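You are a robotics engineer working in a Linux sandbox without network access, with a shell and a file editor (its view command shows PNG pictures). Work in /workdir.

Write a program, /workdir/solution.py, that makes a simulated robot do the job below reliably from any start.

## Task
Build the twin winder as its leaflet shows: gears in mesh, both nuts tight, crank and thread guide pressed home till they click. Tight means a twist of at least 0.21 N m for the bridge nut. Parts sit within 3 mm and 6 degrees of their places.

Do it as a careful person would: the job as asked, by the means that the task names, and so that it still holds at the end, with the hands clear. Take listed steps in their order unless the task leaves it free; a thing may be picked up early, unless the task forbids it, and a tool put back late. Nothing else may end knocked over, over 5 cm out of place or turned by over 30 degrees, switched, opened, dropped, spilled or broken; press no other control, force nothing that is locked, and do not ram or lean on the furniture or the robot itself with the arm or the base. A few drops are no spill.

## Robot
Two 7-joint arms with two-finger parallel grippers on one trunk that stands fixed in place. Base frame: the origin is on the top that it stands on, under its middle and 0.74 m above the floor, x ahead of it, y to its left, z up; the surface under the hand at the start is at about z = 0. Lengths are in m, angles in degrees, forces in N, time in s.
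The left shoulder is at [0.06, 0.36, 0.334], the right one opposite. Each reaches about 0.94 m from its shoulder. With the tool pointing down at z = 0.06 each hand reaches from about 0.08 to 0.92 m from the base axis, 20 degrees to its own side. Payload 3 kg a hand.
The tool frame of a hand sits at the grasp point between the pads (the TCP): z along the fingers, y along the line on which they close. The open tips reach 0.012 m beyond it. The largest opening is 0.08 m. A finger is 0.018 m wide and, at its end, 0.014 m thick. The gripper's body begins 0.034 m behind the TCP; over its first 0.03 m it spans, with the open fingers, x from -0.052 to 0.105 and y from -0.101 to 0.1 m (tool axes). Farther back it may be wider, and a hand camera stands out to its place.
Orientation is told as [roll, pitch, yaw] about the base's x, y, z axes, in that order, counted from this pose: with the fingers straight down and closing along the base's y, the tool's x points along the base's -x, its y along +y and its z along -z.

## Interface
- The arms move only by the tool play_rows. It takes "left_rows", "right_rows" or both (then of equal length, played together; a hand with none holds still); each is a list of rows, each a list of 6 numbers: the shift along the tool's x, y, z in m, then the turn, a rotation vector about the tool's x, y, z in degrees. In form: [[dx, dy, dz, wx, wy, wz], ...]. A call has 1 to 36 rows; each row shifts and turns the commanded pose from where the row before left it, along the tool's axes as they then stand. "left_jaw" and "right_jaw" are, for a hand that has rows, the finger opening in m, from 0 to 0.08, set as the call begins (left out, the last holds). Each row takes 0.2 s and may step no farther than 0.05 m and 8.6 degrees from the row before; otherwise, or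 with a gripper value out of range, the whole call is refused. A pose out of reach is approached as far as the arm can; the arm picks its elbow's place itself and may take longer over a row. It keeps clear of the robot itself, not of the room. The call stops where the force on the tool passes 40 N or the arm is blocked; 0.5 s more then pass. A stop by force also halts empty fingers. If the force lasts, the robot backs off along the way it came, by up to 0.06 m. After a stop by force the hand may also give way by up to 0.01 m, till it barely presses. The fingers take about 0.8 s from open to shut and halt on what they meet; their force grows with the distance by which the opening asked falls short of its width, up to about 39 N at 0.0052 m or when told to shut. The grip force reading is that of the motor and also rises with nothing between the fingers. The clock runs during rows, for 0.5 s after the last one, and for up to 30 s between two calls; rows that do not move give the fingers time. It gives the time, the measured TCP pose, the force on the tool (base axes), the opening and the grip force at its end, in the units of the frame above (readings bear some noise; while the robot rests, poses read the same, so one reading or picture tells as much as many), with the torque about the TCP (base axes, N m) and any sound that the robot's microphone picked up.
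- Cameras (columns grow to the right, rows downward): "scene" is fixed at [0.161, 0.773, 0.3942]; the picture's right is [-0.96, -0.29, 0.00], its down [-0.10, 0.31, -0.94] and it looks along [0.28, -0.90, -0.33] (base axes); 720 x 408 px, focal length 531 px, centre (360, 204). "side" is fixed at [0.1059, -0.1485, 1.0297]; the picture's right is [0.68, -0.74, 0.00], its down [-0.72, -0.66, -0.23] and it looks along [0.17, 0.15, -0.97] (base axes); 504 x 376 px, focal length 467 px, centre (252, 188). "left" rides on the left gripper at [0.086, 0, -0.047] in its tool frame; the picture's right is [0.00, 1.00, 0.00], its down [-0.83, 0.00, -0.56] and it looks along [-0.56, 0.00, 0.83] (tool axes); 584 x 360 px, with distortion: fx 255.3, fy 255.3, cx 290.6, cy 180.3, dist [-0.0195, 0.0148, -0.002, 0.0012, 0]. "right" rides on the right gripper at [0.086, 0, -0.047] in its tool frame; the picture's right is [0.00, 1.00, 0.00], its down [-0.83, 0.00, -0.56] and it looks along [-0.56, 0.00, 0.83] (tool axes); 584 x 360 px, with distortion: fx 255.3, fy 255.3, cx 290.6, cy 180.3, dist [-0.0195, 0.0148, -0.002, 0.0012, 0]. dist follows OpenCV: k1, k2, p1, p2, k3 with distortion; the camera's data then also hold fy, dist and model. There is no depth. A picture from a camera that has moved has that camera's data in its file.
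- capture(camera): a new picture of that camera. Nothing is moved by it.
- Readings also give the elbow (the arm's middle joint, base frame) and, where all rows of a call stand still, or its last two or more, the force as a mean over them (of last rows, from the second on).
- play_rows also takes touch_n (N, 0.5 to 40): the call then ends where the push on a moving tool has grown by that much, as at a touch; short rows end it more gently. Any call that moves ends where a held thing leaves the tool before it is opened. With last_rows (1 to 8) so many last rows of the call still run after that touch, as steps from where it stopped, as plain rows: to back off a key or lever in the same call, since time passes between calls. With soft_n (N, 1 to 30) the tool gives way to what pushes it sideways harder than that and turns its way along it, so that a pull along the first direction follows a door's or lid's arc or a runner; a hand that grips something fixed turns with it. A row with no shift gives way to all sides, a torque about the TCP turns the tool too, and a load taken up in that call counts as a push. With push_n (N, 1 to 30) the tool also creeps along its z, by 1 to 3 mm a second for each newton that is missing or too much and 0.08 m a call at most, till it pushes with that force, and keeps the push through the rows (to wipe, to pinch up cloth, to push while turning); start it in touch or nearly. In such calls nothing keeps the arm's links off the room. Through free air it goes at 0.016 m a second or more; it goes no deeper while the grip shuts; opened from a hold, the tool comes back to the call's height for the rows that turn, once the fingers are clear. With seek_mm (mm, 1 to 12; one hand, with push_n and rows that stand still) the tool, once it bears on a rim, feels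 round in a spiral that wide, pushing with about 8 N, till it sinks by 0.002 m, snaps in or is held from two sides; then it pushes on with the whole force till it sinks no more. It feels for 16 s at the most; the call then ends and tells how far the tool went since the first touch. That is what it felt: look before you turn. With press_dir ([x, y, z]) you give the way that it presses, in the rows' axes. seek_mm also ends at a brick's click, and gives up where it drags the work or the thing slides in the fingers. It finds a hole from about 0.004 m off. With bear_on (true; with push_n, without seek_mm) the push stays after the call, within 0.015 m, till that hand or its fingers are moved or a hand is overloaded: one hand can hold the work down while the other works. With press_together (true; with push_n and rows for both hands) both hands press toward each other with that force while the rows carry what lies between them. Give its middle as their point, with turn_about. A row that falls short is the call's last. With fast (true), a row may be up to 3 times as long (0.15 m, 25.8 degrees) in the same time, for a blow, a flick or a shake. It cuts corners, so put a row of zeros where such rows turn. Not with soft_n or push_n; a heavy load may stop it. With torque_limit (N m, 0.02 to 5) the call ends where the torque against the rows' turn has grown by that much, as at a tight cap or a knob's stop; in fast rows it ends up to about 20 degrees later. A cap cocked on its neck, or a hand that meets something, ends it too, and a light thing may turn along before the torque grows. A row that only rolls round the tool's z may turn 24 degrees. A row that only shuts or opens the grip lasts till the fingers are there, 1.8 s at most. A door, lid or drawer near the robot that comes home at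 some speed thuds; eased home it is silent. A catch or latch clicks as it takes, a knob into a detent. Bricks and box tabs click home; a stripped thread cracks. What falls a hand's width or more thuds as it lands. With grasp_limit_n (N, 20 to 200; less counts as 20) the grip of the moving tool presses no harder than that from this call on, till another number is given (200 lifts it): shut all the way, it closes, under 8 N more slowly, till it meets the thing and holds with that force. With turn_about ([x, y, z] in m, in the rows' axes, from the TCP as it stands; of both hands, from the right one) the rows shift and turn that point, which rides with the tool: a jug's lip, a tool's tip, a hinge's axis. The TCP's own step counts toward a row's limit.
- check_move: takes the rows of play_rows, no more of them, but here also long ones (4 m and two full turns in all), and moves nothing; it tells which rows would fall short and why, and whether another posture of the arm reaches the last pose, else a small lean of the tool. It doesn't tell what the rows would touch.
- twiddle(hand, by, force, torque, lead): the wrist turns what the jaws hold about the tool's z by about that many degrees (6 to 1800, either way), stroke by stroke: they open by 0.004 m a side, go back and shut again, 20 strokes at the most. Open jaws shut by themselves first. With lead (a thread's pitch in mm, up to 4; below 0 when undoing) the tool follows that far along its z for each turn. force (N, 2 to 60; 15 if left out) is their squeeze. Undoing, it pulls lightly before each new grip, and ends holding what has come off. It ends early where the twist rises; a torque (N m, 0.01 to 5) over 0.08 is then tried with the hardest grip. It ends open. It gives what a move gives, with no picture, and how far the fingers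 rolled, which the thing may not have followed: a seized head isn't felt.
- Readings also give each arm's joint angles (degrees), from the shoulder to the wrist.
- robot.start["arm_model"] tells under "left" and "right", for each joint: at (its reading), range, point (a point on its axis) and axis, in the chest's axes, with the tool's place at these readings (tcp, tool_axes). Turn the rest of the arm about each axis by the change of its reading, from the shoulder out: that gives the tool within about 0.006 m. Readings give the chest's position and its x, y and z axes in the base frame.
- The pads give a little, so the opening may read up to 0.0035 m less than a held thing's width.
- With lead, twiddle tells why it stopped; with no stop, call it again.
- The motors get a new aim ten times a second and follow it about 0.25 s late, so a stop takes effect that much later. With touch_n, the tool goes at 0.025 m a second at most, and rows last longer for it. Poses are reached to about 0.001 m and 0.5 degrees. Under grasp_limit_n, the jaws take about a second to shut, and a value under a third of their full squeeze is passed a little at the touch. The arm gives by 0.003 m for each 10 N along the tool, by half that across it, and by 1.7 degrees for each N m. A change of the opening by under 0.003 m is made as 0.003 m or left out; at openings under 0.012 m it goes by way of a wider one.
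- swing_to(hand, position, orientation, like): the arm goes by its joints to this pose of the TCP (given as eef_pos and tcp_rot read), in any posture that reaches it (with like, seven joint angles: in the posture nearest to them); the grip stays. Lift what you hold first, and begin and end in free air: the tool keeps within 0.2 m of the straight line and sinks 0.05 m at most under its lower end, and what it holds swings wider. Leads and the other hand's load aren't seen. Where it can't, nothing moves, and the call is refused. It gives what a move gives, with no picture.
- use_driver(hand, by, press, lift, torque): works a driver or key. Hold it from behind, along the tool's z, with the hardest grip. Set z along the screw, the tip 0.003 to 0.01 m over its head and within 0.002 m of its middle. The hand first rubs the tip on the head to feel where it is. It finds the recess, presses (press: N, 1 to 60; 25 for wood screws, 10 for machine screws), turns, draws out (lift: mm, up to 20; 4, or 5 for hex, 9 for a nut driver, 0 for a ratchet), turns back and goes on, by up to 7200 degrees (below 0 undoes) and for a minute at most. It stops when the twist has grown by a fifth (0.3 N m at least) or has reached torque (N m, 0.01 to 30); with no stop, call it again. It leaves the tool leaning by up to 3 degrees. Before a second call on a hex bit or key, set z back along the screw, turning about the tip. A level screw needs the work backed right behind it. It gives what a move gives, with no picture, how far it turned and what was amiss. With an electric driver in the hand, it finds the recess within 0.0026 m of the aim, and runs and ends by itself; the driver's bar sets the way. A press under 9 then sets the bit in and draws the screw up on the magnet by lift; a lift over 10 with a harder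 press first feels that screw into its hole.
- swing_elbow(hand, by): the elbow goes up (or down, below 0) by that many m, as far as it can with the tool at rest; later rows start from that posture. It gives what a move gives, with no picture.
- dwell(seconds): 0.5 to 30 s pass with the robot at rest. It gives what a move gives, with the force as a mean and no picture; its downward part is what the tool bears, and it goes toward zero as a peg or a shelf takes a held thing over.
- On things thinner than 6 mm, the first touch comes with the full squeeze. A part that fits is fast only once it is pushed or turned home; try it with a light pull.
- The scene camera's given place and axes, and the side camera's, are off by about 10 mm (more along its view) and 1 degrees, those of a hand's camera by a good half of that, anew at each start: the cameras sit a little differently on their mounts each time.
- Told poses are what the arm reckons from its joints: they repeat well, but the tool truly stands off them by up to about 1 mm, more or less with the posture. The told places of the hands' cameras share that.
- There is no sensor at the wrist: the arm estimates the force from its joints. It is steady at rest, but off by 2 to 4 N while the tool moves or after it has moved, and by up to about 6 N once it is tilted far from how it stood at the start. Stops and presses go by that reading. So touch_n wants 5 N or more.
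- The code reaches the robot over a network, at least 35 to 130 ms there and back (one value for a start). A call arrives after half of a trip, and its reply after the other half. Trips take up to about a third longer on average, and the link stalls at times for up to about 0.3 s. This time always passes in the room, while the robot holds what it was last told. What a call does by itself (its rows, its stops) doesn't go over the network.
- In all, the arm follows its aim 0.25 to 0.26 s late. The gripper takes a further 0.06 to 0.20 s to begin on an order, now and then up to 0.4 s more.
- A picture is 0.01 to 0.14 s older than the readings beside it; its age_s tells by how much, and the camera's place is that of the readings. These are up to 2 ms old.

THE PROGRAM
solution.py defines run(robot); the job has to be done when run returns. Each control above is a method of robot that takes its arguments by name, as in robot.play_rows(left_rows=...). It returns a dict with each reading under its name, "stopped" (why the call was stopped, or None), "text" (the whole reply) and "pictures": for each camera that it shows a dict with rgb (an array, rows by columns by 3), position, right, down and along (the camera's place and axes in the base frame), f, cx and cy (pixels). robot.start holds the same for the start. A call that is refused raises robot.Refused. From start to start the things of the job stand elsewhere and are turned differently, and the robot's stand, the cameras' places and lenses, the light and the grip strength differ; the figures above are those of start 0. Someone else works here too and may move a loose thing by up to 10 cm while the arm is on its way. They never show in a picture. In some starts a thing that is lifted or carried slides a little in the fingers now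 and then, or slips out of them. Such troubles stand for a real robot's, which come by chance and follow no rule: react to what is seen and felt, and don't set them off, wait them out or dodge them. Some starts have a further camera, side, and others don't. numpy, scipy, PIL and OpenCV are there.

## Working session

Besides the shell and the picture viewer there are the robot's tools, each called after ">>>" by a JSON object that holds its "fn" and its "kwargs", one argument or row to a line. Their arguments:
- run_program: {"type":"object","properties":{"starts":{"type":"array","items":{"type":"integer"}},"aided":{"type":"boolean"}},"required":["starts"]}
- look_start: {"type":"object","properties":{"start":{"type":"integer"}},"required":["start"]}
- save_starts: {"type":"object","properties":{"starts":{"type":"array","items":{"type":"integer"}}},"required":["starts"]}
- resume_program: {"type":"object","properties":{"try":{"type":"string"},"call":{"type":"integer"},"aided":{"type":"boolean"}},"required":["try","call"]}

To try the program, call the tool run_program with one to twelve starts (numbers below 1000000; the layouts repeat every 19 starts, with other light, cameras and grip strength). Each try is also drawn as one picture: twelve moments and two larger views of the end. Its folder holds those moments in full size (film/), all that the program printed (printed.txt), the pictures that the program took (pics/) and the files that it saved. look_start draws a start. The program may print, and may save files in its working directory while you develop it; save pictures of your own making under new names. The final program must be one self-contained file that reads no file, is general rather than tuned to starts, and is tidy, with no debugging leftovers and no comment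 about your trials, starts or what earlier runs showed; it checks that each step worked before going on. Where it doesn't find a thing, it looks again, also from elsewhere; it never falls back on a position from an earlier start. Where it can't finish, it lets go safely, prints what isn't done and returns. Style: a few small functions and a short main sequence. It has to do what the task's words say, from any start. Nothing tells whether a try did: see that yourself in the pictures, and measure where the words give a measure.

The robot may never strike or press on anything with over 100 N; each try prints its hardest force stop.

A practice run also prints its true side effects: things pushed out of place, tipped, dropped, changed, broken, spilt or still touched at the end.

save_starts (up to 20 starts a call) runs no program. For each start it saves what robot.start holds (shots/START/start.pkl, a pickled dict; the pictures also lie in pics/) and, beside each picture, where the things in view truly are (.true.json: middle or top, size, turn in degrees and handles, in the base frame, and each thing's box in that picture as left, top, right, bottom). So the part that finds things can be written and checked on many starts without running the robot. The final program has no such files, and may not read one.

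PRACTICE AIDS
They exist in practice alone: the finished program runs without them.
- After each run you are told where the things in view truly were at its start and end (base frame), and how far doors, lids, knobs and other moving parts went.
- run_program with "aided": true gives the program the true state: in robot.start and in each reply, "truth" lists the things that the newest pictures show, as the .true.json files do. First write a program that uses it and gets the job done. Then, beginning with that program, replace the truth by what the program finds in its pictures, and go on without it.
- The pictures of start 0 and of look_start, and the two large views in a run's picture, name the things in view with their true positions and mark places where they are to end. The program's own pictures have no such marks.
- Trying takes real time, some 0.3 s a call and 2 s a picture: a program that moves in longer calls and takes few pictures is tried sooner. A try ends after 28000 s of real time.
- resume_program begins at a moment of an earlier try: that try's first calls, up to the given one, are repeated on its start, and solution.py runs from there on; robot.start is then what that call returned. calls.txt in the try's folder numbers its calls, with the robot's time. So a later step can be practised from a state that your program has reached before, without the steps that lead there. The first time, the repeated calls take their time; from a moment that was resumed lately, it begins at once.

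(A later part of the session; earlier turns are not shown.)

```bash
cd /workdir && cat src/d_see.py src/f_arm.py src/g_robot.py
```

```text
# ---------------------------------------------------------------- seeing


class View:
    """An undistorted picture with the camera's pose. `screens` are the shapes that may hide things in it."""

    def __init__(self, picture, mount_error, palette):
        self.lens = np.array([[picture["f"], 0, picture["cx"]],
                              [0, picture.get("fy", picture["f"]), picture["cy"]], [0, 0, 1]])
        self.size = picture["rgb"].shape[1::-1]
        maps = cv2.initUndistortRectifyMap(self.lens, np.array(picture.get("dist", np.zeros(5)), float), None,
                                           self.lens, self.size, cv2.CV_32FC1)
        self.rgb = cv2.remap(np.ascontiguousarray(picture["rgb"]), *maps, cv2.INTER_CUBIC,
                             borderMode=cv2.BORDER_REPLICATE)
        self.log = np.log(cv2.GaussianBlur(self.rgb.astype(np.float32), (0, 0), 0.6) + 40)
        self.told = shift(*np.multiply(picture["position"], 1000))
        axes = np.transpose([picture["right"], picture["down"], picture["along"]])
        self.told[:3, :3] = Rotation.from_matrix(axes).as_matrix()
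        self.pose = self.told @ mount_error
        self.palette, self.screens = palette, []

    def pixels(self, in_camera):
        return (in_camera @ self.lens.T)[..., :2] / np.maximum(in_camera[..., 2:], 1e-3)

    def project(self, points):
        return self.pixels(apply(inv(self.pose), points))

    def on_level(self, pixels, level):
        rays = np.c_[pixels, np.ones(len(pixels))] @ inv(self.lens).T @ self.pose[:3, :3].T
        return self.pose[:3, 3] + rays * (level - self.pose[2, 3]) / np.minimum(rays[:, 2:], -0.01)

    def paints(self):
        return self.palette[tuple(cv2.split(cv2.GaussianBlur(self.rgb, (0, 0), 0.6) // 4))]

    def blurred(self, image=None):
        """This view with its picture, or another in its place, blurred enough to smooth a gear's teeth."""
        view = copy.copy(self)
        view.log = cv2.GaussianBlur(self.log if image is None else image, (0, 0), 1.6)
        return view

    def shows(self, points, screens=()):
        pixels = self.project(points)
        shown = ((pixels > 4) & (pixels < np.subtract(self.size, 5))).all(-1)
        for shape, pose in [*self.screens, *screens]:
            local = apply(inv(pose), np.r_[points[shown], [self.pose[:3, 3]]])
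            shown[shown] = ~shape.hides(local[:-1], local[-1])
        return shown


def sample(image, pixels):
    """Image values at an array of places that has two leading axes."""
    return cv2.remap(image, pixels.astype(np.float32), None, cv2.INTER_LINEAR, borderMode=cv2.BORDER_REPLICATE)


def palette_for(mat_colour):
    """A table of the likeliest paint for every colour, for a camera that shows the mat in this log colour."""
    colours = np.log(np.indices((64, 64, 64)).transpose(1, 2, 3, 0) * 4 + 41.5) - mat_colour
    colours = colours @ [[1 / 3, 1, 0.5], [1 / 3, -1, 0.5], [1 / 3, 0, -1]]
    return np.argmax([(8 + (((colours - paint[:3]) / paint[3:]) ** 2).sum(-1)) ** -6 / np.prod(paint[3:])
                      for paint in PAINTS.values()], 0).astype(np.uint8)


def outline_in(view, shape, pose, screens=()):
    """The shape's visible edge points (in its own frame), their pixels and their normals in the picture."""
    relative = inv(view.pose) @ pose
    points, tangents = shape.contour(inv(relative)[:3, 3])
    shown = view.shows(apply(pose, points), screens)
    points, tangents = points[shown], tangents[shown]
    pixels = view.pixels(apply(relative, points))
    along = unit(view.pixels(apply(relative, points + 0.1 * tangents)) - pixels)
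    return points, pixels, along[:, ::-1] * [1, -1]


def nearest_edges(view, pixels, normals, reach):
    """How far along each normal the best edge lies, and how clear it is."""
    steps = np.arange(-reach - 1, reach + 1.1, 0.5)
    profile = sample(view.log, pixels[:, None] + steps[:, None] * normals[:, None])
    slope = norm(profile[:, 2:] - profile[:, :-2], axis=-1)
    before, peak, after = slope[:, :-2], slope[:, 1:-1], slope[:, 2:]
    clear = (peak >= before) * (peak > after) * peak ** 2 / (peak ** 2 + 0.05 ** 2)
    best = np.arange(len(pixels)), (clear * np.exp(-(steps[2:-2] / reach) ** 2)).argmax(1)
    between = 0.25 * (after - before)[best] / np.maximum((2 * peak - before - after)[best], 1e-6)
    return steps[2:-2][best[1]] + np.clip(between, -0.25, 0.25), clear[best]


def fit(shape, views, model, spread, reaches, screens=(), start=0.0):
    """Finds the numbers for which model(numbers, view), the shape's pose, lies on the pictures' edges.

    `spread` tells how far from zero each number is expected, `reaches` how far to look for edges in each round.
    """
    spread = np.array(spread, float)
    numbers = np.zeros(len(spread)) + start
    for reach in reaches:
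        slopes, misses, weights = [np.zeros((0, len(spread)))], [[]], [[]]
        for view in views:
            points, pixels, normals = outline_in(view, shape, model(numbers, view), screens)
            if len(points):
                varied = np.array([model(numbers + 0.01 * step, view) for step in np.eye(len(spread))])
                slopes.append(((view.project(apply(varied, points)) - pixels) * normals).sum(-1).T / 0.01)
                miss, clear = nearest_edges(view, pixels, normals, reach)
                misses.append(miss)
                weights.append(clear)
        slopes, misses, weights = map(np.concatenate, (slopes, misses, weights))
        step = np.zeros(len(spread))
        for tolerance in (reach, reach / 2, reach / 4, reach / 4):
            weighed = slopes.T * weights / (1 + ((misses - slopes @ step) / tolerance) ** 2) ** 2 / reach ** 2
            step = np.linalg.solve(weighed @ slopes + np.diag(spread ** -2), weighed @ misses - numbers / spread ** 2)
        numbers = numbers + step
    return numbers


def likeness(shape, pose, views, screens=()):
    """From 0 to 1: how well the pictures' edges and paints bear out that the shape is there."""
    edges, paints = [np.zeros(5)], [[0]]
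    for view in views:
        _, pixels, normals = outline_in(view, shape, pose, screens)
        if len(pixels):
            miss, clear = nearest_edges(view, pixels, normals, 2.5)
            edges.append(clear * np.exp(-(miss / 1.5) ** 2))
        points, paint = shape.surface((inv(pose) @ view.pose)[:3, 3], pose[2, :3])
        shown = view.shows(apply(pose, points), screens)
        columns, rows = view.project(apply(pose, points[shown])).round().astype(int).T
        paints.append(view.paints[rows, columns] == paint[shown])
    return np.concatenate(edges).mean() * min(1, 0.5 + 1.2 * np.concatenate(paints).mean())


def closest_views(views, point, count):
    views = [view for view in views if view.shows(point[None])[0]]
    return sorted(views, key=lambda view: norm(view.pose[:3, 3] - point))[:count]


class PaintCloud:
    """For each small cell over the table: the share of the views that show each paint there."""
    CELL, CORNER, CELLS = 2.5, np.array([-60, -640, -2.5]), (280, 480, 36)

    def __init__(self, views, ground):
        self.ground = ground(np.mgrid[:self.CELLS[0], :self.CELLS[1], :1].T[0] * self.CELL + self.CORNER)
        votes = np.zeros((*self.CELLS[::-1], PART_PAINTS + 1), np.uint8)
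        for view in views:
            grid = np.mgrid[3:view.size[0]:6, 3:view.size[1]:6].T
            open_table = view.shows(view.on_level(grid.reshape(-1, 2), 0)).reshape(grid.shape[:2])
            usable = cv2.resize(cv2.erode(open_table.astype(np.uint8), None), view.size)
            marks = np.dstack([view.paints == paint for paint in range(PART_PAINTS)] + [usable]) * usable[..., None]
            for level, layer in enumerate(votes):
                to_picture = view.lens @ (inv(view.pose) @ shift(*self.CORNER) @ shift(z=level * self.CELL))[:3]
                layer += cv2.warpPerspective(marks, to_picture[:, [0, 1, 3]] * [self.CELL, self.CELL, 1],
                                             self.CELLS[:2], flags=cv2.WARP_INVERSE_MAP | cv2.INTER_NEAREST)
        for layer in votes:
            layer[:] = layer * np.float32(255) / (layer[..., -1:] + np.float32(1))
        self.shares = votes

    def cells(self, points):
        cells = np.clip((points - self.CORNER) / self.CELL + 0.5, 0, np.subtract(self.CELLS, 1)).astype(int)
        return cells[..., 2], cells[..., 1], cells[..., 0]

    def lumps(self, paint, radius):
        """The places where the paint is thick over about that radius, the thickest first."""
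        shares = ndimage.uniform_filter(self.shares[..., paint], (2, 3, 3))
        thick = cv2.GaussianBlur((shares.max(0) / 255) ** 3, (0, 0), 0.6 * radius / self.CELL)
        rows, columns = np.nonzero((thick == ndimage.maximum_filter(thick, 11)) & (thick > 0.06))
        cells = np.c_[columns, rows, np.average(np.indices((self.CELLS[2], len(rows)))[0], 0,
                                                (shares[:, rows, columns] + 1.0) ** 8)]
        return cells[np.argsort(-thick[rows, columns])] * self.CELL + self.CORNER

    def rise(self, points):
        """How far each set of points has to go up to rest on the ground."""
        return (self.ground[self.cells(points)[1:]] - points[..., 2]).max(-1)

    def best_pose(self, shape, place, turns):
        """The resting pose near the place in which the shape's upper faces best match the paints, and how well."""
        skin = shape.skin[np.linspace(0, len(shape.skin) - 1, 80).astype(int)]
        turns = turns @ shift(*-shape.centre[0])
        points = apply(turns, skin[:, :3] - skin[:, 3:6])[:, None]
        rims = apply(turns, shape.rims[::3, :3])[:, None]
        weights = np.clip(turns[:, None, 2, :3] @ skin[:, 3:6].T + 0.3, 0, 1)
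        places = np.tile(place, (len(turns), 1))
        for stride in (4.5, 1.5) if shape.radius[0] < 20 else (22, 6, 1.5):
            places = places[:, None] + stride * flat_grid(2)
            places[..., 2] += self.rise(places[:, :, None] + rims)
            shares = self.shares[(*self.cells(places[:, :, None] + points), shape.paints[skin[:, 6].astype(int)])]
            scores = (shares * weights).sum(-1) / weights.sum(-1) / 255
            places = places[np.arange(len(turns)), scores.argmax(1)]
        best = scores.max(1).argmax()
        return scores.max(), shift(*places[best]) @ turns[best]


def flat_grid(count):
    return np.mgrid[-count:count + 1, -count:count + 1, :1].reshape(3, -1).T.astype(float)


def best_shift(shape, pose, views, offsets, screens=()):
    """The pose, shifted by that offset which puts most of its outline on edges."""
    scores = np.zeros(len(offsets))
    for view in views:
        points, _, normals = outline_in(view, shape, pose, screens)
        if len(points):
            pixels = view.project(apply(pose, points) + offsets[:, None])
            across, along = (((sample(view.log, pixels + step) - sample(view.log, pixels - step)) ** 2).sum(-1)
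                             for step in (normals, normals[:, ::-1] * [1, -1]))
            scores += (across / (across + 4 * along + 0.1 ** 2)).sum(1)
    return shift(*offsets[np.argmax(scores - 1e-3 * norm(offsets, axis=1))]) @ pose

# ---------------------------------------------------------------- the robot's body

SIDES = ("left", "right")
CAMERA_AT, CAMERA_ALONG = np.array([86.0, 0, -47]), np.array([-0.562, 0, 0.827])
PALM = Shape(box(22, 102, -50, -34), box(31, 104, -122, -44), box(12, 19, -74, -39, x=-41),
             box(19, 15, -82, -40, x=95), box(30, 7, -102, -62, x=55), rod(47, -290, -100),
             box(45, 45, -165, -110, x=-22, y=22), spacing=14)
TRUNK = Shape(rod(52, 0, 80), box(102, 32, 76, 108, x=-25), box(35, 20, 100, 250, x=-25),
              box(60, 20, 250, 1000, x=-80), spacing=20)
FOOT = Shape(rod(76, 0, 145), box(95, 100, 0, 30, x=-60), box(80, 75, 0, 110, x=-55), rod(62, 145, 260), spacing=30)


@functools.cache
def fingers(opening):
    return Shape(*(box(half_x, (outer - inner) / 2, foot, top, y=side * (opening + inner + outer) / 2)
                   for side in (-1, 1) for half_x, inner, outer, foot, top in
                   ((9, 0, 14.5, -6.5, 12), (10, 8, 20, -15, -6.5), (10.5, 12, 27, -36, -15))), spacing=5)


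def hand_at(tool, opening):
    return [(PALM, tool), (fingers(round(opening)), tool)]


def clearance(moving, standing, limit=12.0):
    """The least gap between (shape, poses) pairs and (shape, pose) pairs, for each of the poses."""
    least = np.full(len(moving[0][1]), limit)
    for shape, poses in moving:
        inverses = inv(poses)
        for other, pose in standing:
            small, large, ways = (shape, other, inv(pose) @ poses) if shape.size < other.size else (other, shape, inverses @ pose)
            near = np.flatnonzero((least > -3) & (large.distance(apply(ways, small.middle[None]))[:, 0] < small.size + limit))
            if len(near):
                points = (np.float32(ways[near, :3]).reshape(-1, 4) @ small.points).reshape(len(near), 3, -1)
                x, y, z = (abs(points[:, i] - float(large.middle[i])) < float(large.half[i]) + limit for i in range(3))
                index, at = np.nonzero(x & y & z)
                np.minimum.at(least, near[index], large.distance(points[index, :, at]))
    return least


class Chain:
    """One arm's kinematics, with balls for its links. Joint angles come in batches."""

    def __init__(self, model, chest):
        self.at, self.range = np.array(model["at"]), np.array(model["range"])
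        self.points = apply(chest, np.multiply(model["point"], 1000))
        self.axes = unit(np.array(model["axis"]) @ chest[:3, :3].T)
        self.cross = np.cross(self.axes[:, None], -np.eye(3))
        self.tool = shift(*np.multiply(model["tcp"], 1000))
        self.tool[:3, :3] = Rotation.from_matrix(np.transpose(model["tool_axes"])).as_matrix()
        self.tool = chest @ self.tool
        shoulder, _, upper, elbow, wrist = self.points[:5]
        forearm = self.axes[4] * ((elbow - wrist) @ self.axes[4])
        outward = self.axes[5] * np.sign(np.cross(self.tool[:3, 3] - wrist, self.tool[:3, 2]) @ self.axes[5])
        balls = [*((0, shoulder + k * self.axes[1], 68) for k in (-70, 0, 70)), (0, shoulder - [0, 0, 100], 75),
                 *((2, shoulder + k * (upper - shoulder), 68) for k in (0.35, 0.6, 0.85)),
                 *((2, elbow + k * self.axes[3], 62) for k in (-55, 55)),
                 *((4, wrist + k * forearm, 60) for k in (0.85, 0.65)),
                 *((4, wrist + k * forearm + out * outward, 50) for k, out in ((0.45, 35), (0.22, 75), (0, 80), (0, 0))),
                 *((6, self.tool[:3, 3] - back * self.tool[:3, 2], 52) for back in (245, 170))]
        self.links, self.centres, self.radii = map(np.array, zip(*balls))
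        self.foot = shift(*shoulder[:2])

    def motions(self, joints):
        """How each link has moved from where the model shows it."""
        angles = np.radians(joints - self.at)[..., None, None]
        moves = np.zeros((*joints.shape, 4, 4))
        moves[..., :3, :3] = np.eye(3) + np.sin(angles) * self.cross + (1 - np.cos(angles)) * (self.cross @ self.cross)
        moves[..., :3, 3] = self.points - (moves[..., :3, :3] @ self.points[..., None])[..., 0]
        moves[..., 3, 3] = 1
        for i in range(1, 7):
            moves[:, i] = moves[:, i - 1] @ moves[:, i]
        return moves

    def balls(self, joints):
        return apply(self.motions(joints)[:, self.links], self.centres[:, None])[:, :, 0]

    def margin(self, joints):
        return np.minimum(joints - self.range[:, 0], self.range[:, 1] - joints)

    def solve(self, targets, joints, rounds, relax=0.0):
        """Joint angles for the tool poses and whether they reach. `relax` eases them away from their ends."""
        for i in range(rounds):
            moves = self.motions(joints)
            tool = moves[:, 6] @ self.tool
            miss = np.c_[(targets - tool)[:, :3, 3] / 300, np.radians(rotvec(targets[:, :3, :3] @ tool[:, :3, :3].mT))]
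            axes = (moves[..., :3, :3] @ self.axes[..., None])[..., 0]
            levers = tool[:, None, :3, 3] - apply(moves, self.points[:, None])[:, :, 0]
            slopes = np.concatenate([np.cross(axes, levers) / 300, axes], -1)
            ease = np.exp((self.range[:, 0] - joints) / 12) - np.exp((joints - self.range[:, 1]) / 12)
            free = np.clip(self.margin(joints) / 25, 0.02, 1)[..., None] ** 2
            ease = (ease - joints * [0, 0, 0.002, 0, 0, 0, 0])[..., None] * relax * (i < rounds - 5)
            jacobian = np.swapaxes(slopes, 1, 2)
            push = np.linalg.solve(jacobian @ (free * slopes) + 0.0003 * np.eye(6), miss[..., None] - jacobian @ ease)
            step = np.degrees((ease + free * slopes @ push)[..., 0])
            joints = np.clip(joints + step / np.maximum(1, abs(step).max(1, keepdims=True) / 30),
                             self.range[:, 0] + 2, self.range[:, 1] - 2)
        return joints, norm(miss, axis=1) < 0.004

    def seeds(self, targets):
        """A spread of postures that face the targets, as starting points for solve."""
        postures = np.array([[0, 10, 0, 130, 0, 40, 0], [0, 20, 0, 110, 70, 50, 0], [0, 20, 0, 110, -70, 50, 0],
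                             *([0, lean, a, 155, b, 55, 0] for a in (-70, 70) for lean, b in ((45, -1.2 * a), (-45, 1.2 * a)))], float)
        joints = np.tile(postures, (len(targets), 1))
        targets = np.repeat(targets, len(postures), 0)

        def bearing(poses):
            return np.degrees(np.arctan2(*(poses[:, 1::-1, 3] - self.points[0, 1::-1]).T))

        joints[:, 0] = wrapped((bearing(targets) - bearing(self.motions(joints)[:, 6] @ self.tool)) * self.axes[0, 2])
        rest = inv(self.motions(joints)[:, 6] @ self.tool) @ targets
        roll = np.degrees(np.arctan2(rest[:, 1, 0] - rest[:, 0, 1], rest[:, 0, 0] + rest[:, 1, 1]))
        middle = self.range[6].mean()
        joints[:, 6] = middle + wrapped(roll * (self.axes[6] @ self.tool[:3, 2]) - middle)
        return np.clip(joints, *self.range.T).reshape(-1, len(postures), 7)

    def tools(self, joints):
        return self.motions(joints)[:, 6] @ self.tool

    def own_room(self, joints, furniture):
        """The least gap of the links to the furniture, and of the wrist and hand to the upper arm."""
        balls = self.balls(joints)
        gaps = [shape.distance(apply(inv(pose), balls[:, 7:])) - self.radii[7:] for shape, pose in furniture]
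        gaps.append((norm(balls[:, 11:, None] - balls[:, None, :6], axis=-1) - self.radii[:6]).min(2) - self.radii[11:])
        gaps.append(PALM.distance(apply(inv(self.tools(joints)), balls[:, :6])) - self.radii[:6])
        return np.hstack(gaps).min(1)

    def shared_room(self, joints, other, other_joints):
        """The least gap between this arm and the other one, but for that between the two hands."""
        mine, theirs = self.balls(joints), other.balls(other_joints)
        gaps = [(norm(mine[:, :, None] - theirs[:, None], axis=-1) - self.radii).min(2),
                PALM.distance(apply(inv(self.tools(joints)), theirs)),
                PALM.distance(apply(inv(other.tools(other_joints)), mine))]
        return (np.min(gaps, 0) - self.radii).min(1)

# ---------------------------------------------------------------- driving one arm

REST = np.array([0, 0, 0, 120, 0, 60, 0])


class Setback(Exception):
    """A step did not work out as planned."""


class Arm:
    """An arm's readings and moves. `aim` is the pose last commanded, `load` the part in its fingers."""

    def __init__(self, robot, side):
        self.robot, self.side, self.mount_error, self.palette, self.load = robot, side, np.eye(4), None, None
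        chest = shift(*np.multiply(robot.start["chest position"], 1000))
        chest[:3, :3] = Rotation.from_matrix(np.transpose(robot.start["chest axes"])).as_matrix()
        self.chain = Chain(robot.start["arm_model"][side], chest)
        self.outward = np.sign(self.chain.foot[1, 3])
        self.read(robot.start)

    def read(self, reply, aim=None):
        self.reply, self.joints = reply, np.array(reply[f"{self.side}_joint angles"])
        self.gap, self.force = reply[f"{self.side}_finger_gap"] * 1000, np.array(reply[f"{self.side}_force"])
        self.tool = shift(*np.multiply(reply[f"{self.side}_eef_pos"], 1000))
        self.tool[:3, :3] = Rotation.from_euler("xyz", reply[f"{self.side}_tcp_rot"], degrees=True).as_matrix()
        self.tool = self.tool @ FLIP
        self.aim = self.tool if aim is None or reply["stopped"] else aim
        return reply

    def parked(self):
        return self.tool[1, 3] * self.outward > 500 and abs(self.joints - REST)[1:].max() < 3

    def rest(self, work=np.eye(4)):
        """A posture out of the other arm's way. Where that works near this shoulder, it faces right away."""
        x, y = (self.chain.foot - work)[:2, 3]
        if np.hypot(x, y) > 280 and self.parked():
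            return self.joints
        bearing = 70 if np.hypot(x, y) > 280 else np.clip(np.degrees(np.arctan2(y * self.outward, x)) % 360, 70, 158)
        return np.r_[bearing * self.outward * round(self.chain.axes[0, 2]), REST[1:]]

    def move(self, target, step=30.0, jaw=None, wait=0, **options):
        """Goes straight to the pose, by at most `step` a row, and waits there for so many rows."""
        way = inv(self.aim) @ target
        count = int(max(norm(way[:3, 3]) / step, norm(rotvec(way)) / 8)) + 1
        spin = rotvec(way) / count
        rows = [[*(turn(*-i * spin)[:3, :3] @ way[:3, 3] / count / 1000), *spin] for i in range(count)]
        options[f"{self.side}_rows"] = np.r_[rows, np.zeros((wait, 6))].tolist()
        if jaw is not None:
            options[f"{self.side}_jaw"] = float(np.clip(jaw, 0, 80)) / 1000
        return self.read(self.robot.play_rows(**options), None if "push_n" in options else target)

    def swing(self, joints):
        target = self.chain.tools(joints[None])[0]
        angles = Rotation.from_matrix((target @ FLIP)[:3, :3]).as_euler("xyz", degrees=True)
        return self.read(self.robot.swing_to(hand=self.side, position=(target[:3, 3] / 1000).tolist(),
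                                             orientation=angles.tolist(), like=joints.tolist()), target)

    def view(self):
        view = View(self.robot.capture(camera=self.side)["pictures"][self.side], self.mount_error, self.palette)
        view.screens.append((fingers(round(self.gap)), self.tool))
        return view
```

```bash
cd /workdir && cat src/h_bench.py src/i_survey.py
```

```text
# ---------------------------------------------------------------- the bench: what stands where, and how to get about


class Bench:
    """Both arms and all that is known about the things in front of them."""

    def __init__(self, robot):
        self.robot, self.arms = robot, [Arm(robot, side) for side in SIDES]
        self.arms[0].other, self.arms[1].other = self.arms[::-1]
        self.plate, self.parts = None, [Part(kind) for kind in KINDS]

    def furniture(self):
        body = [(TABLE, np.eye(4)), (TRUNK, np.eye(4)), *((FOOT, arm.chain.foot) for arm in self.arms)]
        return body if self.plate is None else [*body, (LEAFLET, self.plate @ LEAFLET_POSE), (CLOTH, self.plate)]

    def things(self, *but):
        kit = [] if self.plate is None else [(shape, self.plate) for shape in (MAT, HOLDERS, PLATE)]
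        return kit + [(part.shape, part.pose) for part in self.parts if part.pose is not None and part not in but]

    def around(self, point, radius, *but):
        """What stands on the table or the mat within that radius of the point."""
        return [(shape, pose) for shape, pose in self.things(*but)[1:] + self.furniture()[1:5]
                if shape.distance(apply(inv(pose), point[None]))[0] < radius]

    def ground(self, points):
        """The height of the table, the mat or a holder under each point."""
        x, y, _ = np.moveaxis(apply(inv(self.plate), points), -1, 0)
        return np.max([high[2] * ((x > low[0]) & (x < high[0]) & (y > low[1]) & (y < high[1]))
                       for shape in (MAT, HOLDERS) for low, high in zip(shape.low, shape.high)], 0)

    def room(self, arm, joints, other_joints):
        return np.minimum(arm.chain.own_room(joints, self.furniture()),
                          arm.chain.shared_room(joints, arm.other.chain, np.atleast_2d(other_joints)))

    def postures(self, arm, paths, other_joints):
        """For each path of tool poses: how awkward it is at best, and the posture at its start."""
        seeds = arm.chain.seeds(paths[:, -1])
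        chosen, costs = [seeds.reshape(-1, 7)], []
        for poses in np.repeat(paths, seeds.shape[1], 0).swapaxes(0, 1)[::-1]:
            joints, reached = arm.chain.solve(poses, chosen[-1], *((9, 0) if costs else (22, 0.15)))
            room = self.room(arm, joints, other_joints)
            strain = (10 / arm.chain.margin(joints).min(1)) ** 2 + (10 / np.maximum(room, 1)) ** 2
            costs.append(np.where(reached & (room > 2), strain + abs(joints[:, [2, 4]]).sum(1) / 100, np.inf))
            chosen.append(joints)
        costs = np.max(costs, 0).reshape(seeds.shape[:2])
        best = np.arange(len(paths)), costs.argmin(1)
        return costs[best], chosen[-1].reshape(seeds.shape)[best]

    def is_free(self, arm, start, end):
        """Whether the arm and its load keep clear of everything between two postures."""
        joints = np.linspace(start, end, 24)[1:-1]
        tools = arm.chain.tools(joints)
        moving = hand_at(tools, arm.gap) + ([(arm.load.shape, tools @ arm.load.in_hand)] if arm.load else [])
        standing = self.furniture() + self.things(arm.load) + hand_at(arm.other.tool, arm.other.gap)
        return self.room(arm, joints, arm.other.joints).min() > 0 and clearance(moving, standing).min() > 5

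    def travel(self, arm, joints):
        """Swings to the posture, by way of another one if need be."""
        if abs(joints - arm.joints).max() < 0.3:
            return
        halfway = (arm.joints + joints) / 2
        raised = [np.array([q[0] + q[2], lean, 0, 115 - lean, 0, 65, halfway[6]])
                  for lean in (0, 15, -15) for q in (halfway, joints, arm.joints, 0 * joints)]
        for route in [[joints], *([via, joints] for via in raised)]:
            if all(self.is_free(arm, *leg) for leg in zip([arm.joints, *route], route)):
                try:
                    if not any(arm.swing(posture)["stopped"] for posture in route):
                        return
                except self.robot.Refused as refusal:
                    log("refused", refusal)
        raise Setback(f"the {arm.side} arm found no way")

    def go_best(self, arm, paths, costs=0.0):
        """Travels to the start of the best of the paths and tells which it is."""
        strain, joints = self.postures(arm, paths, arm.other.joints)
        best = np.argmin(strain + costs)
        if not np.isfinite((strain + costs)[best]):
            raise Setback(f"out of the {arm.side} arm's reach")
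        self.travel(arm, joints[best])
        return best

    def park(self, arm):
        self.travel(arm, arm.rest())

    def view(self, arm):
        view = arm.view()
        view.screens += self.furniture()[1:5] + hand_at(arm.other.tool, arm.other.gap)
        return view

    def look(self, arm, point, distance, bearing, slant=34):
        """A view of the point, as nearly as can be towards that bearing and at that slant from straight down."""
        offsets = np.array(list(itertools.product(range(-180, 180, 20), (0, -15, 15), (0, 40, 100))))
        tools = np.array([shift(*point) @ turn(z=bearing + yaw) @ turn(y=34 - slant + pitch) @ FLIP
                          @ shift(*-CAMERA_AT - (distance + more) * CAMERA_ALONG) for yaw, pitch, more in offsets])
        standing = [*self.furniture(), (TABLE, shift(z=PARTS_TOP)), *hand_at(arm.other.tool, arm.other.gap)]
        free = clearance(hand_at(tools, arm.gap), standing, 20) >= 20
        self.go_best(arm, tools[free, None], norm(offsets[free] / [40, 20, 60], axis=1))
        return self.view(arm)

# ---------------------------------------------------------------- finding the plate and the parts


def blue_patch(view):
    """The mask of the largest blue area."""
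    red, _, blue = cv2.split(view.log)
    blueness = blue - red - np.median(blue - red)
    mask = ndimage.binary_opening(blueness > 0.6 * np.percentile(blueness, 99), iterations=2)
    labels, _ = ndimage.label(mask)
    return ndimage.binary_fill_holes(labels == np.bincount(labels[mask], minlength=2)[1:].argmax() + 1)


def rough_plate(view):
    """Where the blue patch puts the plate, or None if it has not the plate's size."""
    points = view.on_level(np.argwhere(blue_patch(view).T), PLATE_TOP)
    centre, sides, angle = cv2.minAreaRect(points[:, :2].astype(np.float32))
    if np.allclose(sorted(sides), (120, 240), atol=40):
        return shift(*centre) @ turn(z=wrapped(angle + 90 * (sides[0] > sides[1]), 180))
    return None


def find_plate(bench):
    for (x, y), arm in itertools.product(((330, 0), (330, 200), (500, 0), (500, 200)), bench.arms):
        bench.park(arm.other)
        bench.plate = rough_plate(bench.look(arm, (x, y * arm.outward, 0), 450, -60 * arm.outward))
        if bench.plate is not None:
            return
    raise Setback("the base plate is not to be seen")


def mat_colour(views, plate):
    points = np.array([(x, y, MAT_TOP) for x in range(-135, 150, 20) for y in range(-340, 350, 20)])
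    points = apply(plate, points[HOLDERS.distance(points) > 15])
    return np.median(np.vstack([sample(view.log, view.project(points)[None])[0][view.shows(points)] for view in views]), 0)


def calibrate(bench, arm):
    """Learns from views of the plate how the arm's camera sits on its mount and how it shows colours."""
    def plate_as_seen(x, view):
        return view.told @ inv(view.told @ nudge(x[:6])) @ level @ nudge(x[6:])

    looks = ((-170, 250, 34), (-140, 230, 10), (-110, 330, 58), (-80, 240, 34), (-50, 230, 8), (-10, 320, 55),
             (25, 230, 12), (70, 250, 34))
    views = [bench.look(arm, bench.plate[:3, 3], distance, bearing * arm.outward, slant) for bearing, distance, slant in looks]
    level = shift(*bench.plate[:2, 3]) @ turn(z=yaw_of(bench.plate))
    patches = [view.blurred(np.dstack(3 * [blue_patch(view)]).astype(np.float32)) for view in views if view.pose[2, 2] > -0.92]
    spread = [5, 5, 15, 0.7, 0.7, 0.7, 20, 20, 0.3, 0.05, 0.05, 3]
    found = fit(PLATE, patches, plate_as_seen, spread, [40, 30, 20, 12, 8])
    found = fit(PLATE, views, plate_as_seen, spread, [10, 8, 6, 5, 4, 3, 3, 2, 2, 2], start=found)
    arm.mount_error, bench.plate = nudge(found[:6]), level @ nudge(found[6:])
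    arm.palette = palette_for(mat_colour(views, bench.plate))
    for view in views:
        view.pose, view.palette = view.told @ arm.mount_error, arm.palette
    return views


def tour(bench, arm):
    """Views of the table from all round, as far as this arm gives them."""
    views = []
    for x, y, bearing in ((-130, -100, -150), (-170, -250, -130), (60, -250, -70), (100, 0, -30), (110, 250, 10),
                          (20, 330, 90), (-60, 400, 170), (-150, 200, -170), (-60, 170, -100)):
        point = (bench.plate[0, 3] + x, bench.plate[1, 3] / 2 + y * arm.outward - 30, 0)
        with contextlib.suppress(Setback):
            views.append(bench.look(arm, point, 310, bearing * arm.outward))
    return views


def middle_of(shape, pose):
    return apply(pose, shape.middle[None])[0]


def refit(shape, pose, views, reaches, screens):
    pivot = shift(*middle_of(shape, pose))
    spread = [4, 4, 0.3, 0.1, 0.1, 10] if tilt_of(pose) < 1 else [4, 4, 3, 15, 15, 15]
    found = fit(shape, views, lambda x, _: pivot @ nudge(x) @ inv(pivot) @ pose, spread, reaches, screens)
    return pivot @ nudge(found) @ inv(pivot) @ pose


def settle(shape, pose, views, screens):
    """A resting part's pose, refined on the pictures' edges, after its likeness."""
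    if shape.toothless is not shape:
        phases = [pose @ turn(z=shape.period * i / 4) for i in range(4)]
        pose = max(phases, key=lambda phase: likeness(shape, phase, views[:3], screens))
    if shape.reversible and tilt_of(pose) > 90:
        pose = pose @ shift(*shape.middle) @ FLIP @ shift(*-shape.middle)
    pose = refit(shape, pose, views, [3, 2.5, 2, 1.5], screens)
    return likeness(shape, pose, views, screens), pose


def shake_down(shape, pose, views, screens, tries):
    """The best pose that the part settles to from this one and from some near it."""
    random, blurred = np.random.default_rng(0), [view.blurred() for view in views]
    best = settle(shape, pose, views, screens)
    for shake in random.normal(0, [2, 2, 1, 12, 12, 20], (tries, 6)) * (np.arange(tries) > 0)[:, None]:
        pivot = shift(*apply(best[1], shape.centre)[0])
        pose = refit(shape.toothless, pivot @ nudge(shake) @ inv(pivot) @ best[1], blurred, [10, 8, 6, 4], screens)
        best = max(best, settle(shape, pose, views, screens), key=first)
        if best[0] > 0.7:
            break
    return best


def turns_at(shape, tilt):
    """Sets of ways in which the shape may lie at this tilt, each set going once round the vertical."""
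    yaws = range(0, 360 if tilt % 180 or shape.period > 90 else 1, 15 if shape.size < 100 else 4)
    rolls = range(0, 360 if tilt % 180 and shape.period > 90 else 1, 90)
    return [np.array([turn(z=yaw) @ turn(y=tilt) @ turn(z=roll) for yaw in yaws]) for roll in rolls]


def sightings(bench, shape, cloud, views, tilts):
    """For each lump of its paint that nothing known explains: how well the shape fits there, and its pose."""
    for place in cloud.lumps(shape.paints[0], min(shape.radius[0], 25)):
        close, known = closest_views(views, place, 6), bench.around(place, 70)
        if len(close) < 2 or place[2] > 60 or bench.around(place, 2):
            continue
        guesses = [cloud.best_pose(shape, place, turns) for tilt in tilts for turns in turns_at(shape, tilt)]
        found = []
        for _, pose in sorted((guess for guess in guesses if guess[0] > 0.22), key=first)[-3:]:
            offsets = 1.5 * flat_grid(6)
            offsets[:, 2] = cloud.rise(apply(pose, shape.rims[:, :3]) + offsets[:, None])
            found.append(shake_down(shape, best_shift(shape.toothless, pose, close, offsets, known), close, known, 1))
        if found:
            score, pose = max(found, key=first)
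            yield shake_down(shape, pose, close, known, 10) if 0.33 < score < 0.7 and any(tilts) else (score, pose)


def recognise(bench, views):
    """Finds the parts whose poses are not known: those that stand upright first, as most do."""
    cloud, found = PaintCloud(views, bench.ground), []
    for tilts, least in (([0], 0.6), ([25, 45, 70, 90, 105, 120, 145, 180], 0.48)):
        for shape in dict.fromkeys(part.shape for part in bench.parts if part.pose is None):
            found += [(*sighting, shape) for sighting in sightings(bench, shape, cloud, views, tilts)]
        for score, pose, shape in sorted(found, key=first, reverse=True):
            missing = [part for part in bench.parts if part.pose is None and part.shape is shape]
            if missing and score > least and clearance([(shape, pose[None])], bench.things()[3:])[0] > -3:
                missing[0].pose = pose; missing[0].score = score
    return found


def survey(bench):
    find_plate(bench)
    views = []
    for arm in bench.arms:
        bench.park(arm.other)
        views += calibrate(bench, arm) + tour(bench, arm)
    bar = next(part for part in bench.parts if part.kind == "bar")
    sleepers = bench.plate @ shift(125, 0, 19)
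    score, pose = settle(bar.shape, sleepers, closest_views(views, sleepers[:3, 3], 6), [])
    bar.pose = pose if score > 0.6 else None
    recognise(bench, views)
    return views
```

```bash
cd /workdir && cat src/j_hold.py; cat solution.py; cat harness.py dv.py lg fake.py
```

```text
# ---------------------------------------------------------------- taking hold of a part

HOVER = 175
# Where a part can be held: x and z of the pads' middle, and its width there. The first is the best.
HOLDS = {"bush": [(0, 17, 16), (0, 13, 16)], "big gear": [(0, 49, 8)], "spindle gear": [(0, 33, 15), (0, 47, 8)],
         "idler gear": [(0, 33, 15), (0, 47, 8), (0, 21, 38)], "spacer": [(0, 25, 18)], "bar": [(0, 7, 32)],
         "nut": [(0, 13, 29.4)], "guide": [(0, 46, 18)], "crank": [(0, 10.5, 20), (30, 21, 14.6), (30, 24, 14.6)],
         **{f"{colour} reel": [(0, 38, 31)] for colour in ("red", "green")},
         **{f"{colour} bobbin": [(0, 11, 25)] for colour in ("red", "green")}}
# How far above its seat a part may be let go.
SLACK = {"bush": 5, "spacer": 20, "red reel": 20, "green reel": 20, "guide": 5}


@dataclass(eq=False)
class Grasp:
    """The tool's pose in the part's frame. `lean` is its angle to the part's axis."""
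    tool: np.ndarray
    width: float
    lean: int
    cost: float


def grasps_of(part):
    level = np.degrees(np.arctan2(part.pose[2, 1], part.pose[2, 0])) if part.shape.period < 90 else 0
    spins = [turn(z=level + spin) for spin in range(0, 360, 15)]
    if part.kind == "bar":
        spins = [turn(y=roll) @ turn(z=spin) for roll in (0, -16) for spin in (90, -90)]
    turns = [(lean, spin @ turn(y=lean) @ FLIP) for spin in spins for lean in range(-120, 121, 15)]
    return [Grasp(shift(x, 0, z) @ turned @ shift(z=-depth), width, lean, hold + abs(lean) / 20 + (depth / 8) ** 4)
            for lean, turned in turns if tilt_of(part.pose @ turned) > 128
            for hold, (x, z, width) in enumerate(HOLDS[part.kind]) for depth in (3, 6, 8, 9.5)]


def hovering(tools):
    tools = tools.copy()
    tools[..., 2, 3] = np.maximum(tools[..., 2, 3], HOVER)
    return tools


def tightness(bench, tools, opening, *but):
    """How awkward it is for the hand to be at each of the poses, for lack of room."""
    room, raised = clearance(hand_at(np.r_[tools, shift(z=5) @ tools], opening),
                             bench.things(*but) + bench.furniture(), 6.0).reshape(2, -1)
    return np.where(np.minimum(room, raised) > 0.8, (6 - raised) ** 2 / 10, np.inf)


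def seatings(part, seat, grasp_tool):
    """The tool poses with the part on its seat, turned in all the ways that look the same."""
    return np.array([seat @ turn(z=spin) @ grasp_tool for spin in np.arange(0, 359, part.shape.period or 15)])


def plan_seating(bench, arm, part, seat, grasp):
    """The cost of the best way to bring the part so held to its seat, the tool's pose there and the posture above."""
    tools = seatings(part, seat, grasp.tool)
    costs = tightness(bench, shift(z=SLACK.get(part.kind, 1)) @ tools, grasp.width + 6, part)
    tools, costs = tools[costs < np.inf], costs[costs < np.inf]
    if not len(tools):
        return np.inf, None, None
    strains, joints = bench.postures(arm, np.stack([hovering(tools), tools], 1), arm.other.rest(seat))
    best = np.argmin(costs + strains)
    return costs[best] + strains[best], tools[best], joints[best]


def free_grasps(bench, part):
    """The grasps for which there is room round the part, each after its cost and with the opening to come in with."""
    grasps = grasps_of(part)
    for width in {grasp.width for grasp in grasps}:
        alike = [grasp for grasp in grasps if grasp.width == width]
        tools = part.pose @ np.array([grasp.tool for grasp in alike])
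        costs = np.array([grasp.cost for grasp in alike]) + ((180 - tilt_of(tools)) / 35) ** 2 + (tools[:, 2, 1] * 3) ** 2
        costs[clearance(hand_at(tools, width + 5), [(part.shape, part.pose)], 1.0) < 0.5] = np.inf
        for chunk in np.array_split(np.argsort(costs)[:np.isfinite(costs).sum()], len(costs) // 100 + 1):
            wide, narrow = (tightness(bench, np.r_[tools[chunk], tools[chunk] @ shift(z=-25)], width + spare, part)
                            .reshape(2, -1).max(0) + costs[chunk] + 7 / spare for spare in (14, 7))
            yield from ((min(a, b), alike[i], width + (14 if a < b else 7)) for i, a, b in zip(chunk, wide, narrow) if b < np.inf)


def plan_pick(bench, part, seat):
    """The best arm, grasp, opening and posture to pick the part up for this seat."""
    options = sorted(free_grasps(bench, part), key=first)
    best, seen = (np.inf,), {}
    while options and options[0][0] + 1 < best[0]:
        batch, options, plans = options[:40], options[40:], []
        tools = part.pose @ np.array([grasp.tool for _, grasp, _ in batch])
        for arm in bench.arms:
            paths = np.stack([hovering(tools @ shift(z=-40)), tools], 1)
            plans += [(cost + strain + 0.3 * arm.parked(), arm, grasp, opening, joints) for (cost, grasp, opening), strain, joints
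                      in zip(batch, *bench.postures(arm, paths, arm.other.rest(part.pose)))]
        for cost, arm, grasp, *rest in sorted(plans, key=first):
            if cost + 0.3 < best[0]:
                key = arm, grasp.lean, grasp if part.shape.period > 90 else round(grasp.tool[2, 3])
                if key not in seen:
                    seen[key] = plan_seating(bench, arm, part, seat, grasp)[0]
                best = min(best, (cost + seen[key], arm, grasp, *rest), key=first)
    if best[0] == np.inf:
        raise Setback(f"the {part.kind} is out of reach {[(a.side[0],l) for a,l,_ in seen][:12]}")
    if best[0]>2.5: log("pick", part.kind, part.pose[:3,3].round(), int(tilt_of(part.pose)), round(best[0], 1), best[1].side, best[2].lean, best[2].tool[2,3].round(), best[3], best[4].astype(int))
    return best[1:]


def locate(bench, part, views):
    """Refines the part's pose in new views, and forgets it if they don't show the part there."""
    screens = bench.around(part.pose[:3, 3], 120, part)
    pose = best_shift(part.shape, part.pose, views, flat_grid(4), screens)
    score, pose = settle(part.shape, pose, views, screens)
    log("  locate", round(score, 2), (pose - part.pose)[:3, 3], rotvec(inv(part.pose) @ pose))
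    part.pose = pose if score > 0.4 else None
    if part.pose is None:
        raise Setback(f"the {part.kind} is not where it was")


def check_hold(arm):
    if arm.gap < arm.grasp.width - 5:
        raise Setback(f"the {arm.load.kind} is not in the fingers")


def take(bench, arm, part, grasp, opening):
    """From some way off: looks, comes in and closes the fingers on the part."""
    views = [bench.view(arm)]
    wanted = part.pose @ grasp.tool
    locate(bench, part, views)
    arm.move(part.pose @ grasp.tool @ shift(z=-40), jaw=opening)
    locate(bench, part, [*views, bench.view(arm)])
    arm.move(part.pose @ grasp.tool @ shift(z=-30))
    if arm.move(part.pose @ grasp.tool, step=10, touch_n=9)["stopped"]:
        raise Setback(f"the fingers met something beside the {part.kind}")
    arm.move(arm.aim, jaw=0)
    arm.load, arm.grasp, part.in_hand = part, grasp, inv(arm.tool) @ part.pose
    check_hold(arm)


def pick(bench, part, seat):
    arm, grasp, opening, joints = plan_pick(bench, part, seat)
    bench.travel(arm.other, arm.other.rest(part.pose))
    bench.travel(arm, joints)
    take(bench, arm, part, grasp, opening)
    part.pose = None
    arm.move(hovering(arm.aim), step=20)
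    check_hold(arm)
    return arm
import sys
sys.path.insert(0,'/workdir')
from harness import *
def measure(b,arm,tag):
    v=b.view(arm); part=arm.load; held=arm.tool@part.in_hand
    x=fit(part.shape,[v],lambda x,v:arm.tool@nudge(x)@part.in_hand,[5,2,5,.3,5,5],[5,4,3,2,2])
    y=fit(part.shape,[v],lambda x,v:arm.tool@nudge(x)@part.in_hand,[5,2,5,.01,.01,5],[5,4,3,2,2])
    p=fit(PLATE,[v],lambda x,v:b.plate@nudge(x),[2,2,2,.05,.05,.2],[4,3,2,2],[(part.shape,held)]+b.things()[3:])
    log('  measure',tag,'hand',x,y[:3],'plate',p)
    sheet([overlay(v,[(part.shape,arm.tool@nudge(x)@part.in_hand),(PLATE,b.plate@nudge(p))],k=2)],1,f'm{b.robot.n}.png')
    return p
def put(b,arm,seat,entry):
    part=arm.load
    c,tool,q=plan_seating(b,arm,part,seat,arm.grasp); log('put',c,P(tool),q)
    b.travel(arm,q); measure(b,arm,'hover')
    pose=tool@inv(arm.grasp.tool); tool=pose@inv(part.in_hand)
    arm.move(shift(z=entry+5)@tool); p=measure(b,arm,'above'); checkpoint(b,'above '+part.kind)
    tool=shift(*p[:2])@tool
    arm.move(shift(z=entry+2)@tool)
    arm.move(shift(z=-5)@tool,step=2,touch_n=7)
    log('  z',(arm.tool@part.in_hand)[2,3],'seat',seat[2,3])
    if (arm.tool@part.in_hand)[2,3]>seat[2,3]+5:
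        arm.move(arm.aim,wait=3,push_n=10,seek_mm=3)
        log('  z',(arm.tool@part.in_hand)[2,3],(arm.tool-tool)[:2,3])
    arm.move(arm.aim,jaw=arm.grasp.width+7)
    arm.load=None; part.pose=pose; part.fitted=True
    arm.move(shift(z=50)@arm.aim); v=b.view(arm)
    x=fit(part.shape,[v],lambda x,v:pose@nudge(x),[.3,.3,4,.1,.1,5],[6,4,3,2,2],b.things(part))
    log('  seated',x); sheet([overlay(v,[(part.shape,pose@nudge(x))],k=2,screens=b.things(part))],1,f'm{b.robot.n}.png')
    arm.move(hovering(arm.aim)); checkpoint(b,'done '+part.kind)
def run(robot):
    b=begin(robot)
    for y in GEAR_YS:
        part=next(p for p in b.parts if p.kind=='bush' and not p.fitted)
        seat=b.plate@shift(GEAR_ROW,y,14)
        put(b,pick(b,part,seat),seat,10)
    arm=b.arms[0]; b.park(arm.other)
    v=[b.look(arm,(b.plate@shift(125,70,19))[:3,3],190,a,40) for a in(-100,-50)]; sheet([overlay(x,[],(b.plate@shift(125,70,19))[:3,3],60,5) for x in v],2,'sleeper.png')
    T=b.plate@shift(215,0,130)@turn(y=-35)@FLIP
    b.go_best(arm,T[None,None]@shift(z=-70)); arm.move(T,jaw=0); arm.move(shift(50)@T,step=3,touch_n=6); b.view(arm); arm.move(T)
"dev only: logging robot proxy, checkpoints, survey cache"
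from dv import *
import os,re
class Proxy:
    def __init__(s,r): s._r=r; s.start=r.start; s.Refused=r.Refused; s.n=0; s.quiet=False
    def __getattr__(s,k):
        f=getattr(s._r,k)
        def g(**a):
            s.n+=1
            try: r=f(**a)
            except s.Refused as e: log(f'    #{s.n} {k} REFUSED',e); raise
            if k=='capture': log(f'    #{s.n} capture',a['camera']); return r
            h=a.get('hand') or ('left' if 'left_rows' in a else 'right')
            o={x:(round(y,4) if isinstance(y,float) else y) for x,y in a.items() if x not in('hand','position','orientation','like',h+'_rows')}
            extra=' | '.join(l for l in r['text'].split('\n') if not re.match(r'(time|left_|right_|chest )',l))
            log(f"    #{s.n} t{r['time']} {k[:5]} {h[0]}",o or '',np.multiply(r[h+'_eef_pos'],1000),'F',r[h+'_force'],'gap',round(r[h+'_finger_gap']*1000,1),extra[:400])
            s.last=r
            return r
        return g
def startno(): return int(re.search(r'start(\d+)',os.getcwd()).group(1))
def state(b):
    return dict(model=b.robot.start['arm_model'],plate=b.plate,n=b.robot.n,
      parts=[{k:v for k,v in vars(p).items() if k!='shape'} for p in b.parts],
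      arms=[{k:(b.parts.index(v) if k=='load' and v else v) for k,v in vars(a).items() if k not in('robot','other','chain','reply')} for a in b.arms])
def restore(b,s,full=True):
    b.plate=s['plate']
    for p,d in zip(b.parts,s['parts']): vars(p).update(d)
    for a,d in zip(b.arms,s['arms']):
        if full:
            vars(a).update(d); a.load=None if d['load'] is None else b.parts[d['load']]
        else: a.mount_error,a.palette=d['mount_error'],d['palette']
def checkpoint(b,name=''):
    pickle.dump(state(b),open(f'ck_{b.robot.n}.pkl','wb')); log('== CHECKPOINT',b.robot.n,name)
def begin(robot,resume=None):
    r=Proxy(robot)
    if resume:
        s=pickle.load(open(f'/workdir/runs/{resume[0]}/ck_{resume[1]}.pkl','rb'))
        base=pickle.load(open('/workdir/cache/start%d.pkl'%startno(),'rb'))
        r.start={**base,**{k:v for k,v in robot.start.items()}}; r.n=s['n']; b=Bench(r); restore(b,s); return b
    os.makedirs('/workdir/cache',exist_ok=True)
    pickle.dump({k:v for k,v in robot.start.items() if k!='pictures'},open('/workdir/cache/start%d.pkl'%startno(),'wb'))
    b=Bench(r); f='/workdir/cache/survey%d.pkl'%startno()
    if os.path.exists(f): restore(b,pickle.load(open(f,'rb')),False)
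    else:
        V=survey(b); pickle.dump(state(b),open(f,'wb'))
        pickle.dump({a.side:(a.mount_error,b.plate,[dict(rgb=x.rgb,lens=x.lens,told=x.told,screens=[p for s,p in x.screens if s is not LEAFLET]) for x in V if x.palette is a.palette]) for a in b.arms},open('survey.pkl','wb'))
        for a in b.arms: log(P(a.mount_error))
        log('plate',P(b.plate))
    for p in b.parts: log('part',p.kind,None if p.pose is None else P(p.pose),round(getattr(p,'score',0),2))
    return b
import glob,pickle,time,json,sys
exec(''.join(open(f).read() for f in sorted(glob.glob('/workdir/src/*.py'))))
from dev0 import loadpics,sheet,rect,proj
np.set_printoptions(precision=2,suppress=True,linewidth=170)
def overlay(view,items,centre=None,half=45,k=5,screens=()):
    if centre is None: x0=y0=0; im=view.rgb
    else:
        c=view.project(np.array([centre],float))[0]; x0,y0=int(c[0])-half,int(c[1])-half
        im=cv2.warpAffine(view.rgb,np.float32([[1,0,-x0],[0,1,-y0]]),(2*half,2*half))
    im=cv2.resize(im,None,fx=k,fy=k,interpolation=cv2.INTER_CUBIC)
    for shape,pose in items:
        for u,v in outline_in(view,shape,pose,screens)[1]:
            cv2.circle(im,(int(round((u-x0+.5)*k-.5)),int(round((v-y0+.5)*k-.5))),1 if k>2 else 0,(0,255,255),-1)
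    return im
def edgescore(shape,views,pose):
    s=[]
    for v in views:
        _,px,n,_=outline_in(v,shape,pose)
        if len(px):
            g=norm(sample(v.log,(px+.6*n)[None])-sample(v.log,(px-.6*n)[None]),axis=-1)[0]; s.append(np.sqrt(g))
    return np.concatenate(s).mean()
_logf=None
def log(*a):
    global _logf
    import os
    if '/runs/' in os.getcwd():
        if _logf is None or _logf.name!=os.getcwd()+'/log.txt': _logf=open(os.getcwd()+'/log.txt','a')
        print(*a,file=_logf,flush=True)
    else: print(*a)
def P(T): return np.r_[T[:3,3],rotvec(T)].round(2)
#!/bin/bash
# lg start [run] : log without captures
d=$(ls -d /workdir/runs/${2:-*}_start$1 | tail -1); echo $d; grep -v " capture " $d/log.txt | tr -s ' ' | tr -d "'"
"offline stand-in for the robot: kinematics only"
from dv import *
class Fake:
    class Refused(Exception): pass
    def __init__(s,n=0):
        s.start=pickle.load(open(f'/workdir/shots/{n}/start.pkl','rb')); s.r=dict(s.start); s.verbose=True
        s.C={h:Arm(s,h).chain for h in SIDES}
    def set(s,h,q):
        T=s.C[h].tools(np.array([q]))[0]; s.r=dict(s.r); s.r[h+'_joint angles']=list(q); s.r[h+'_eef_pos']=T[:3,3]/1000
        s.r[h+'_tcp_rot']=Rotation.from_matrix((T@FLIP)[:3,:3]).as_euler('xyz',degrees=True); return s.r
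    def swing_to(s,hand,position,orientation,like):
        if s.verbose: print('swing',hand,(np.array(position)*1000).astype(int),np.array(orientation).astype(int),np.array(like).astype(int))
        return s.set(hand,like)
    def capture(s,camera): return s.start
```

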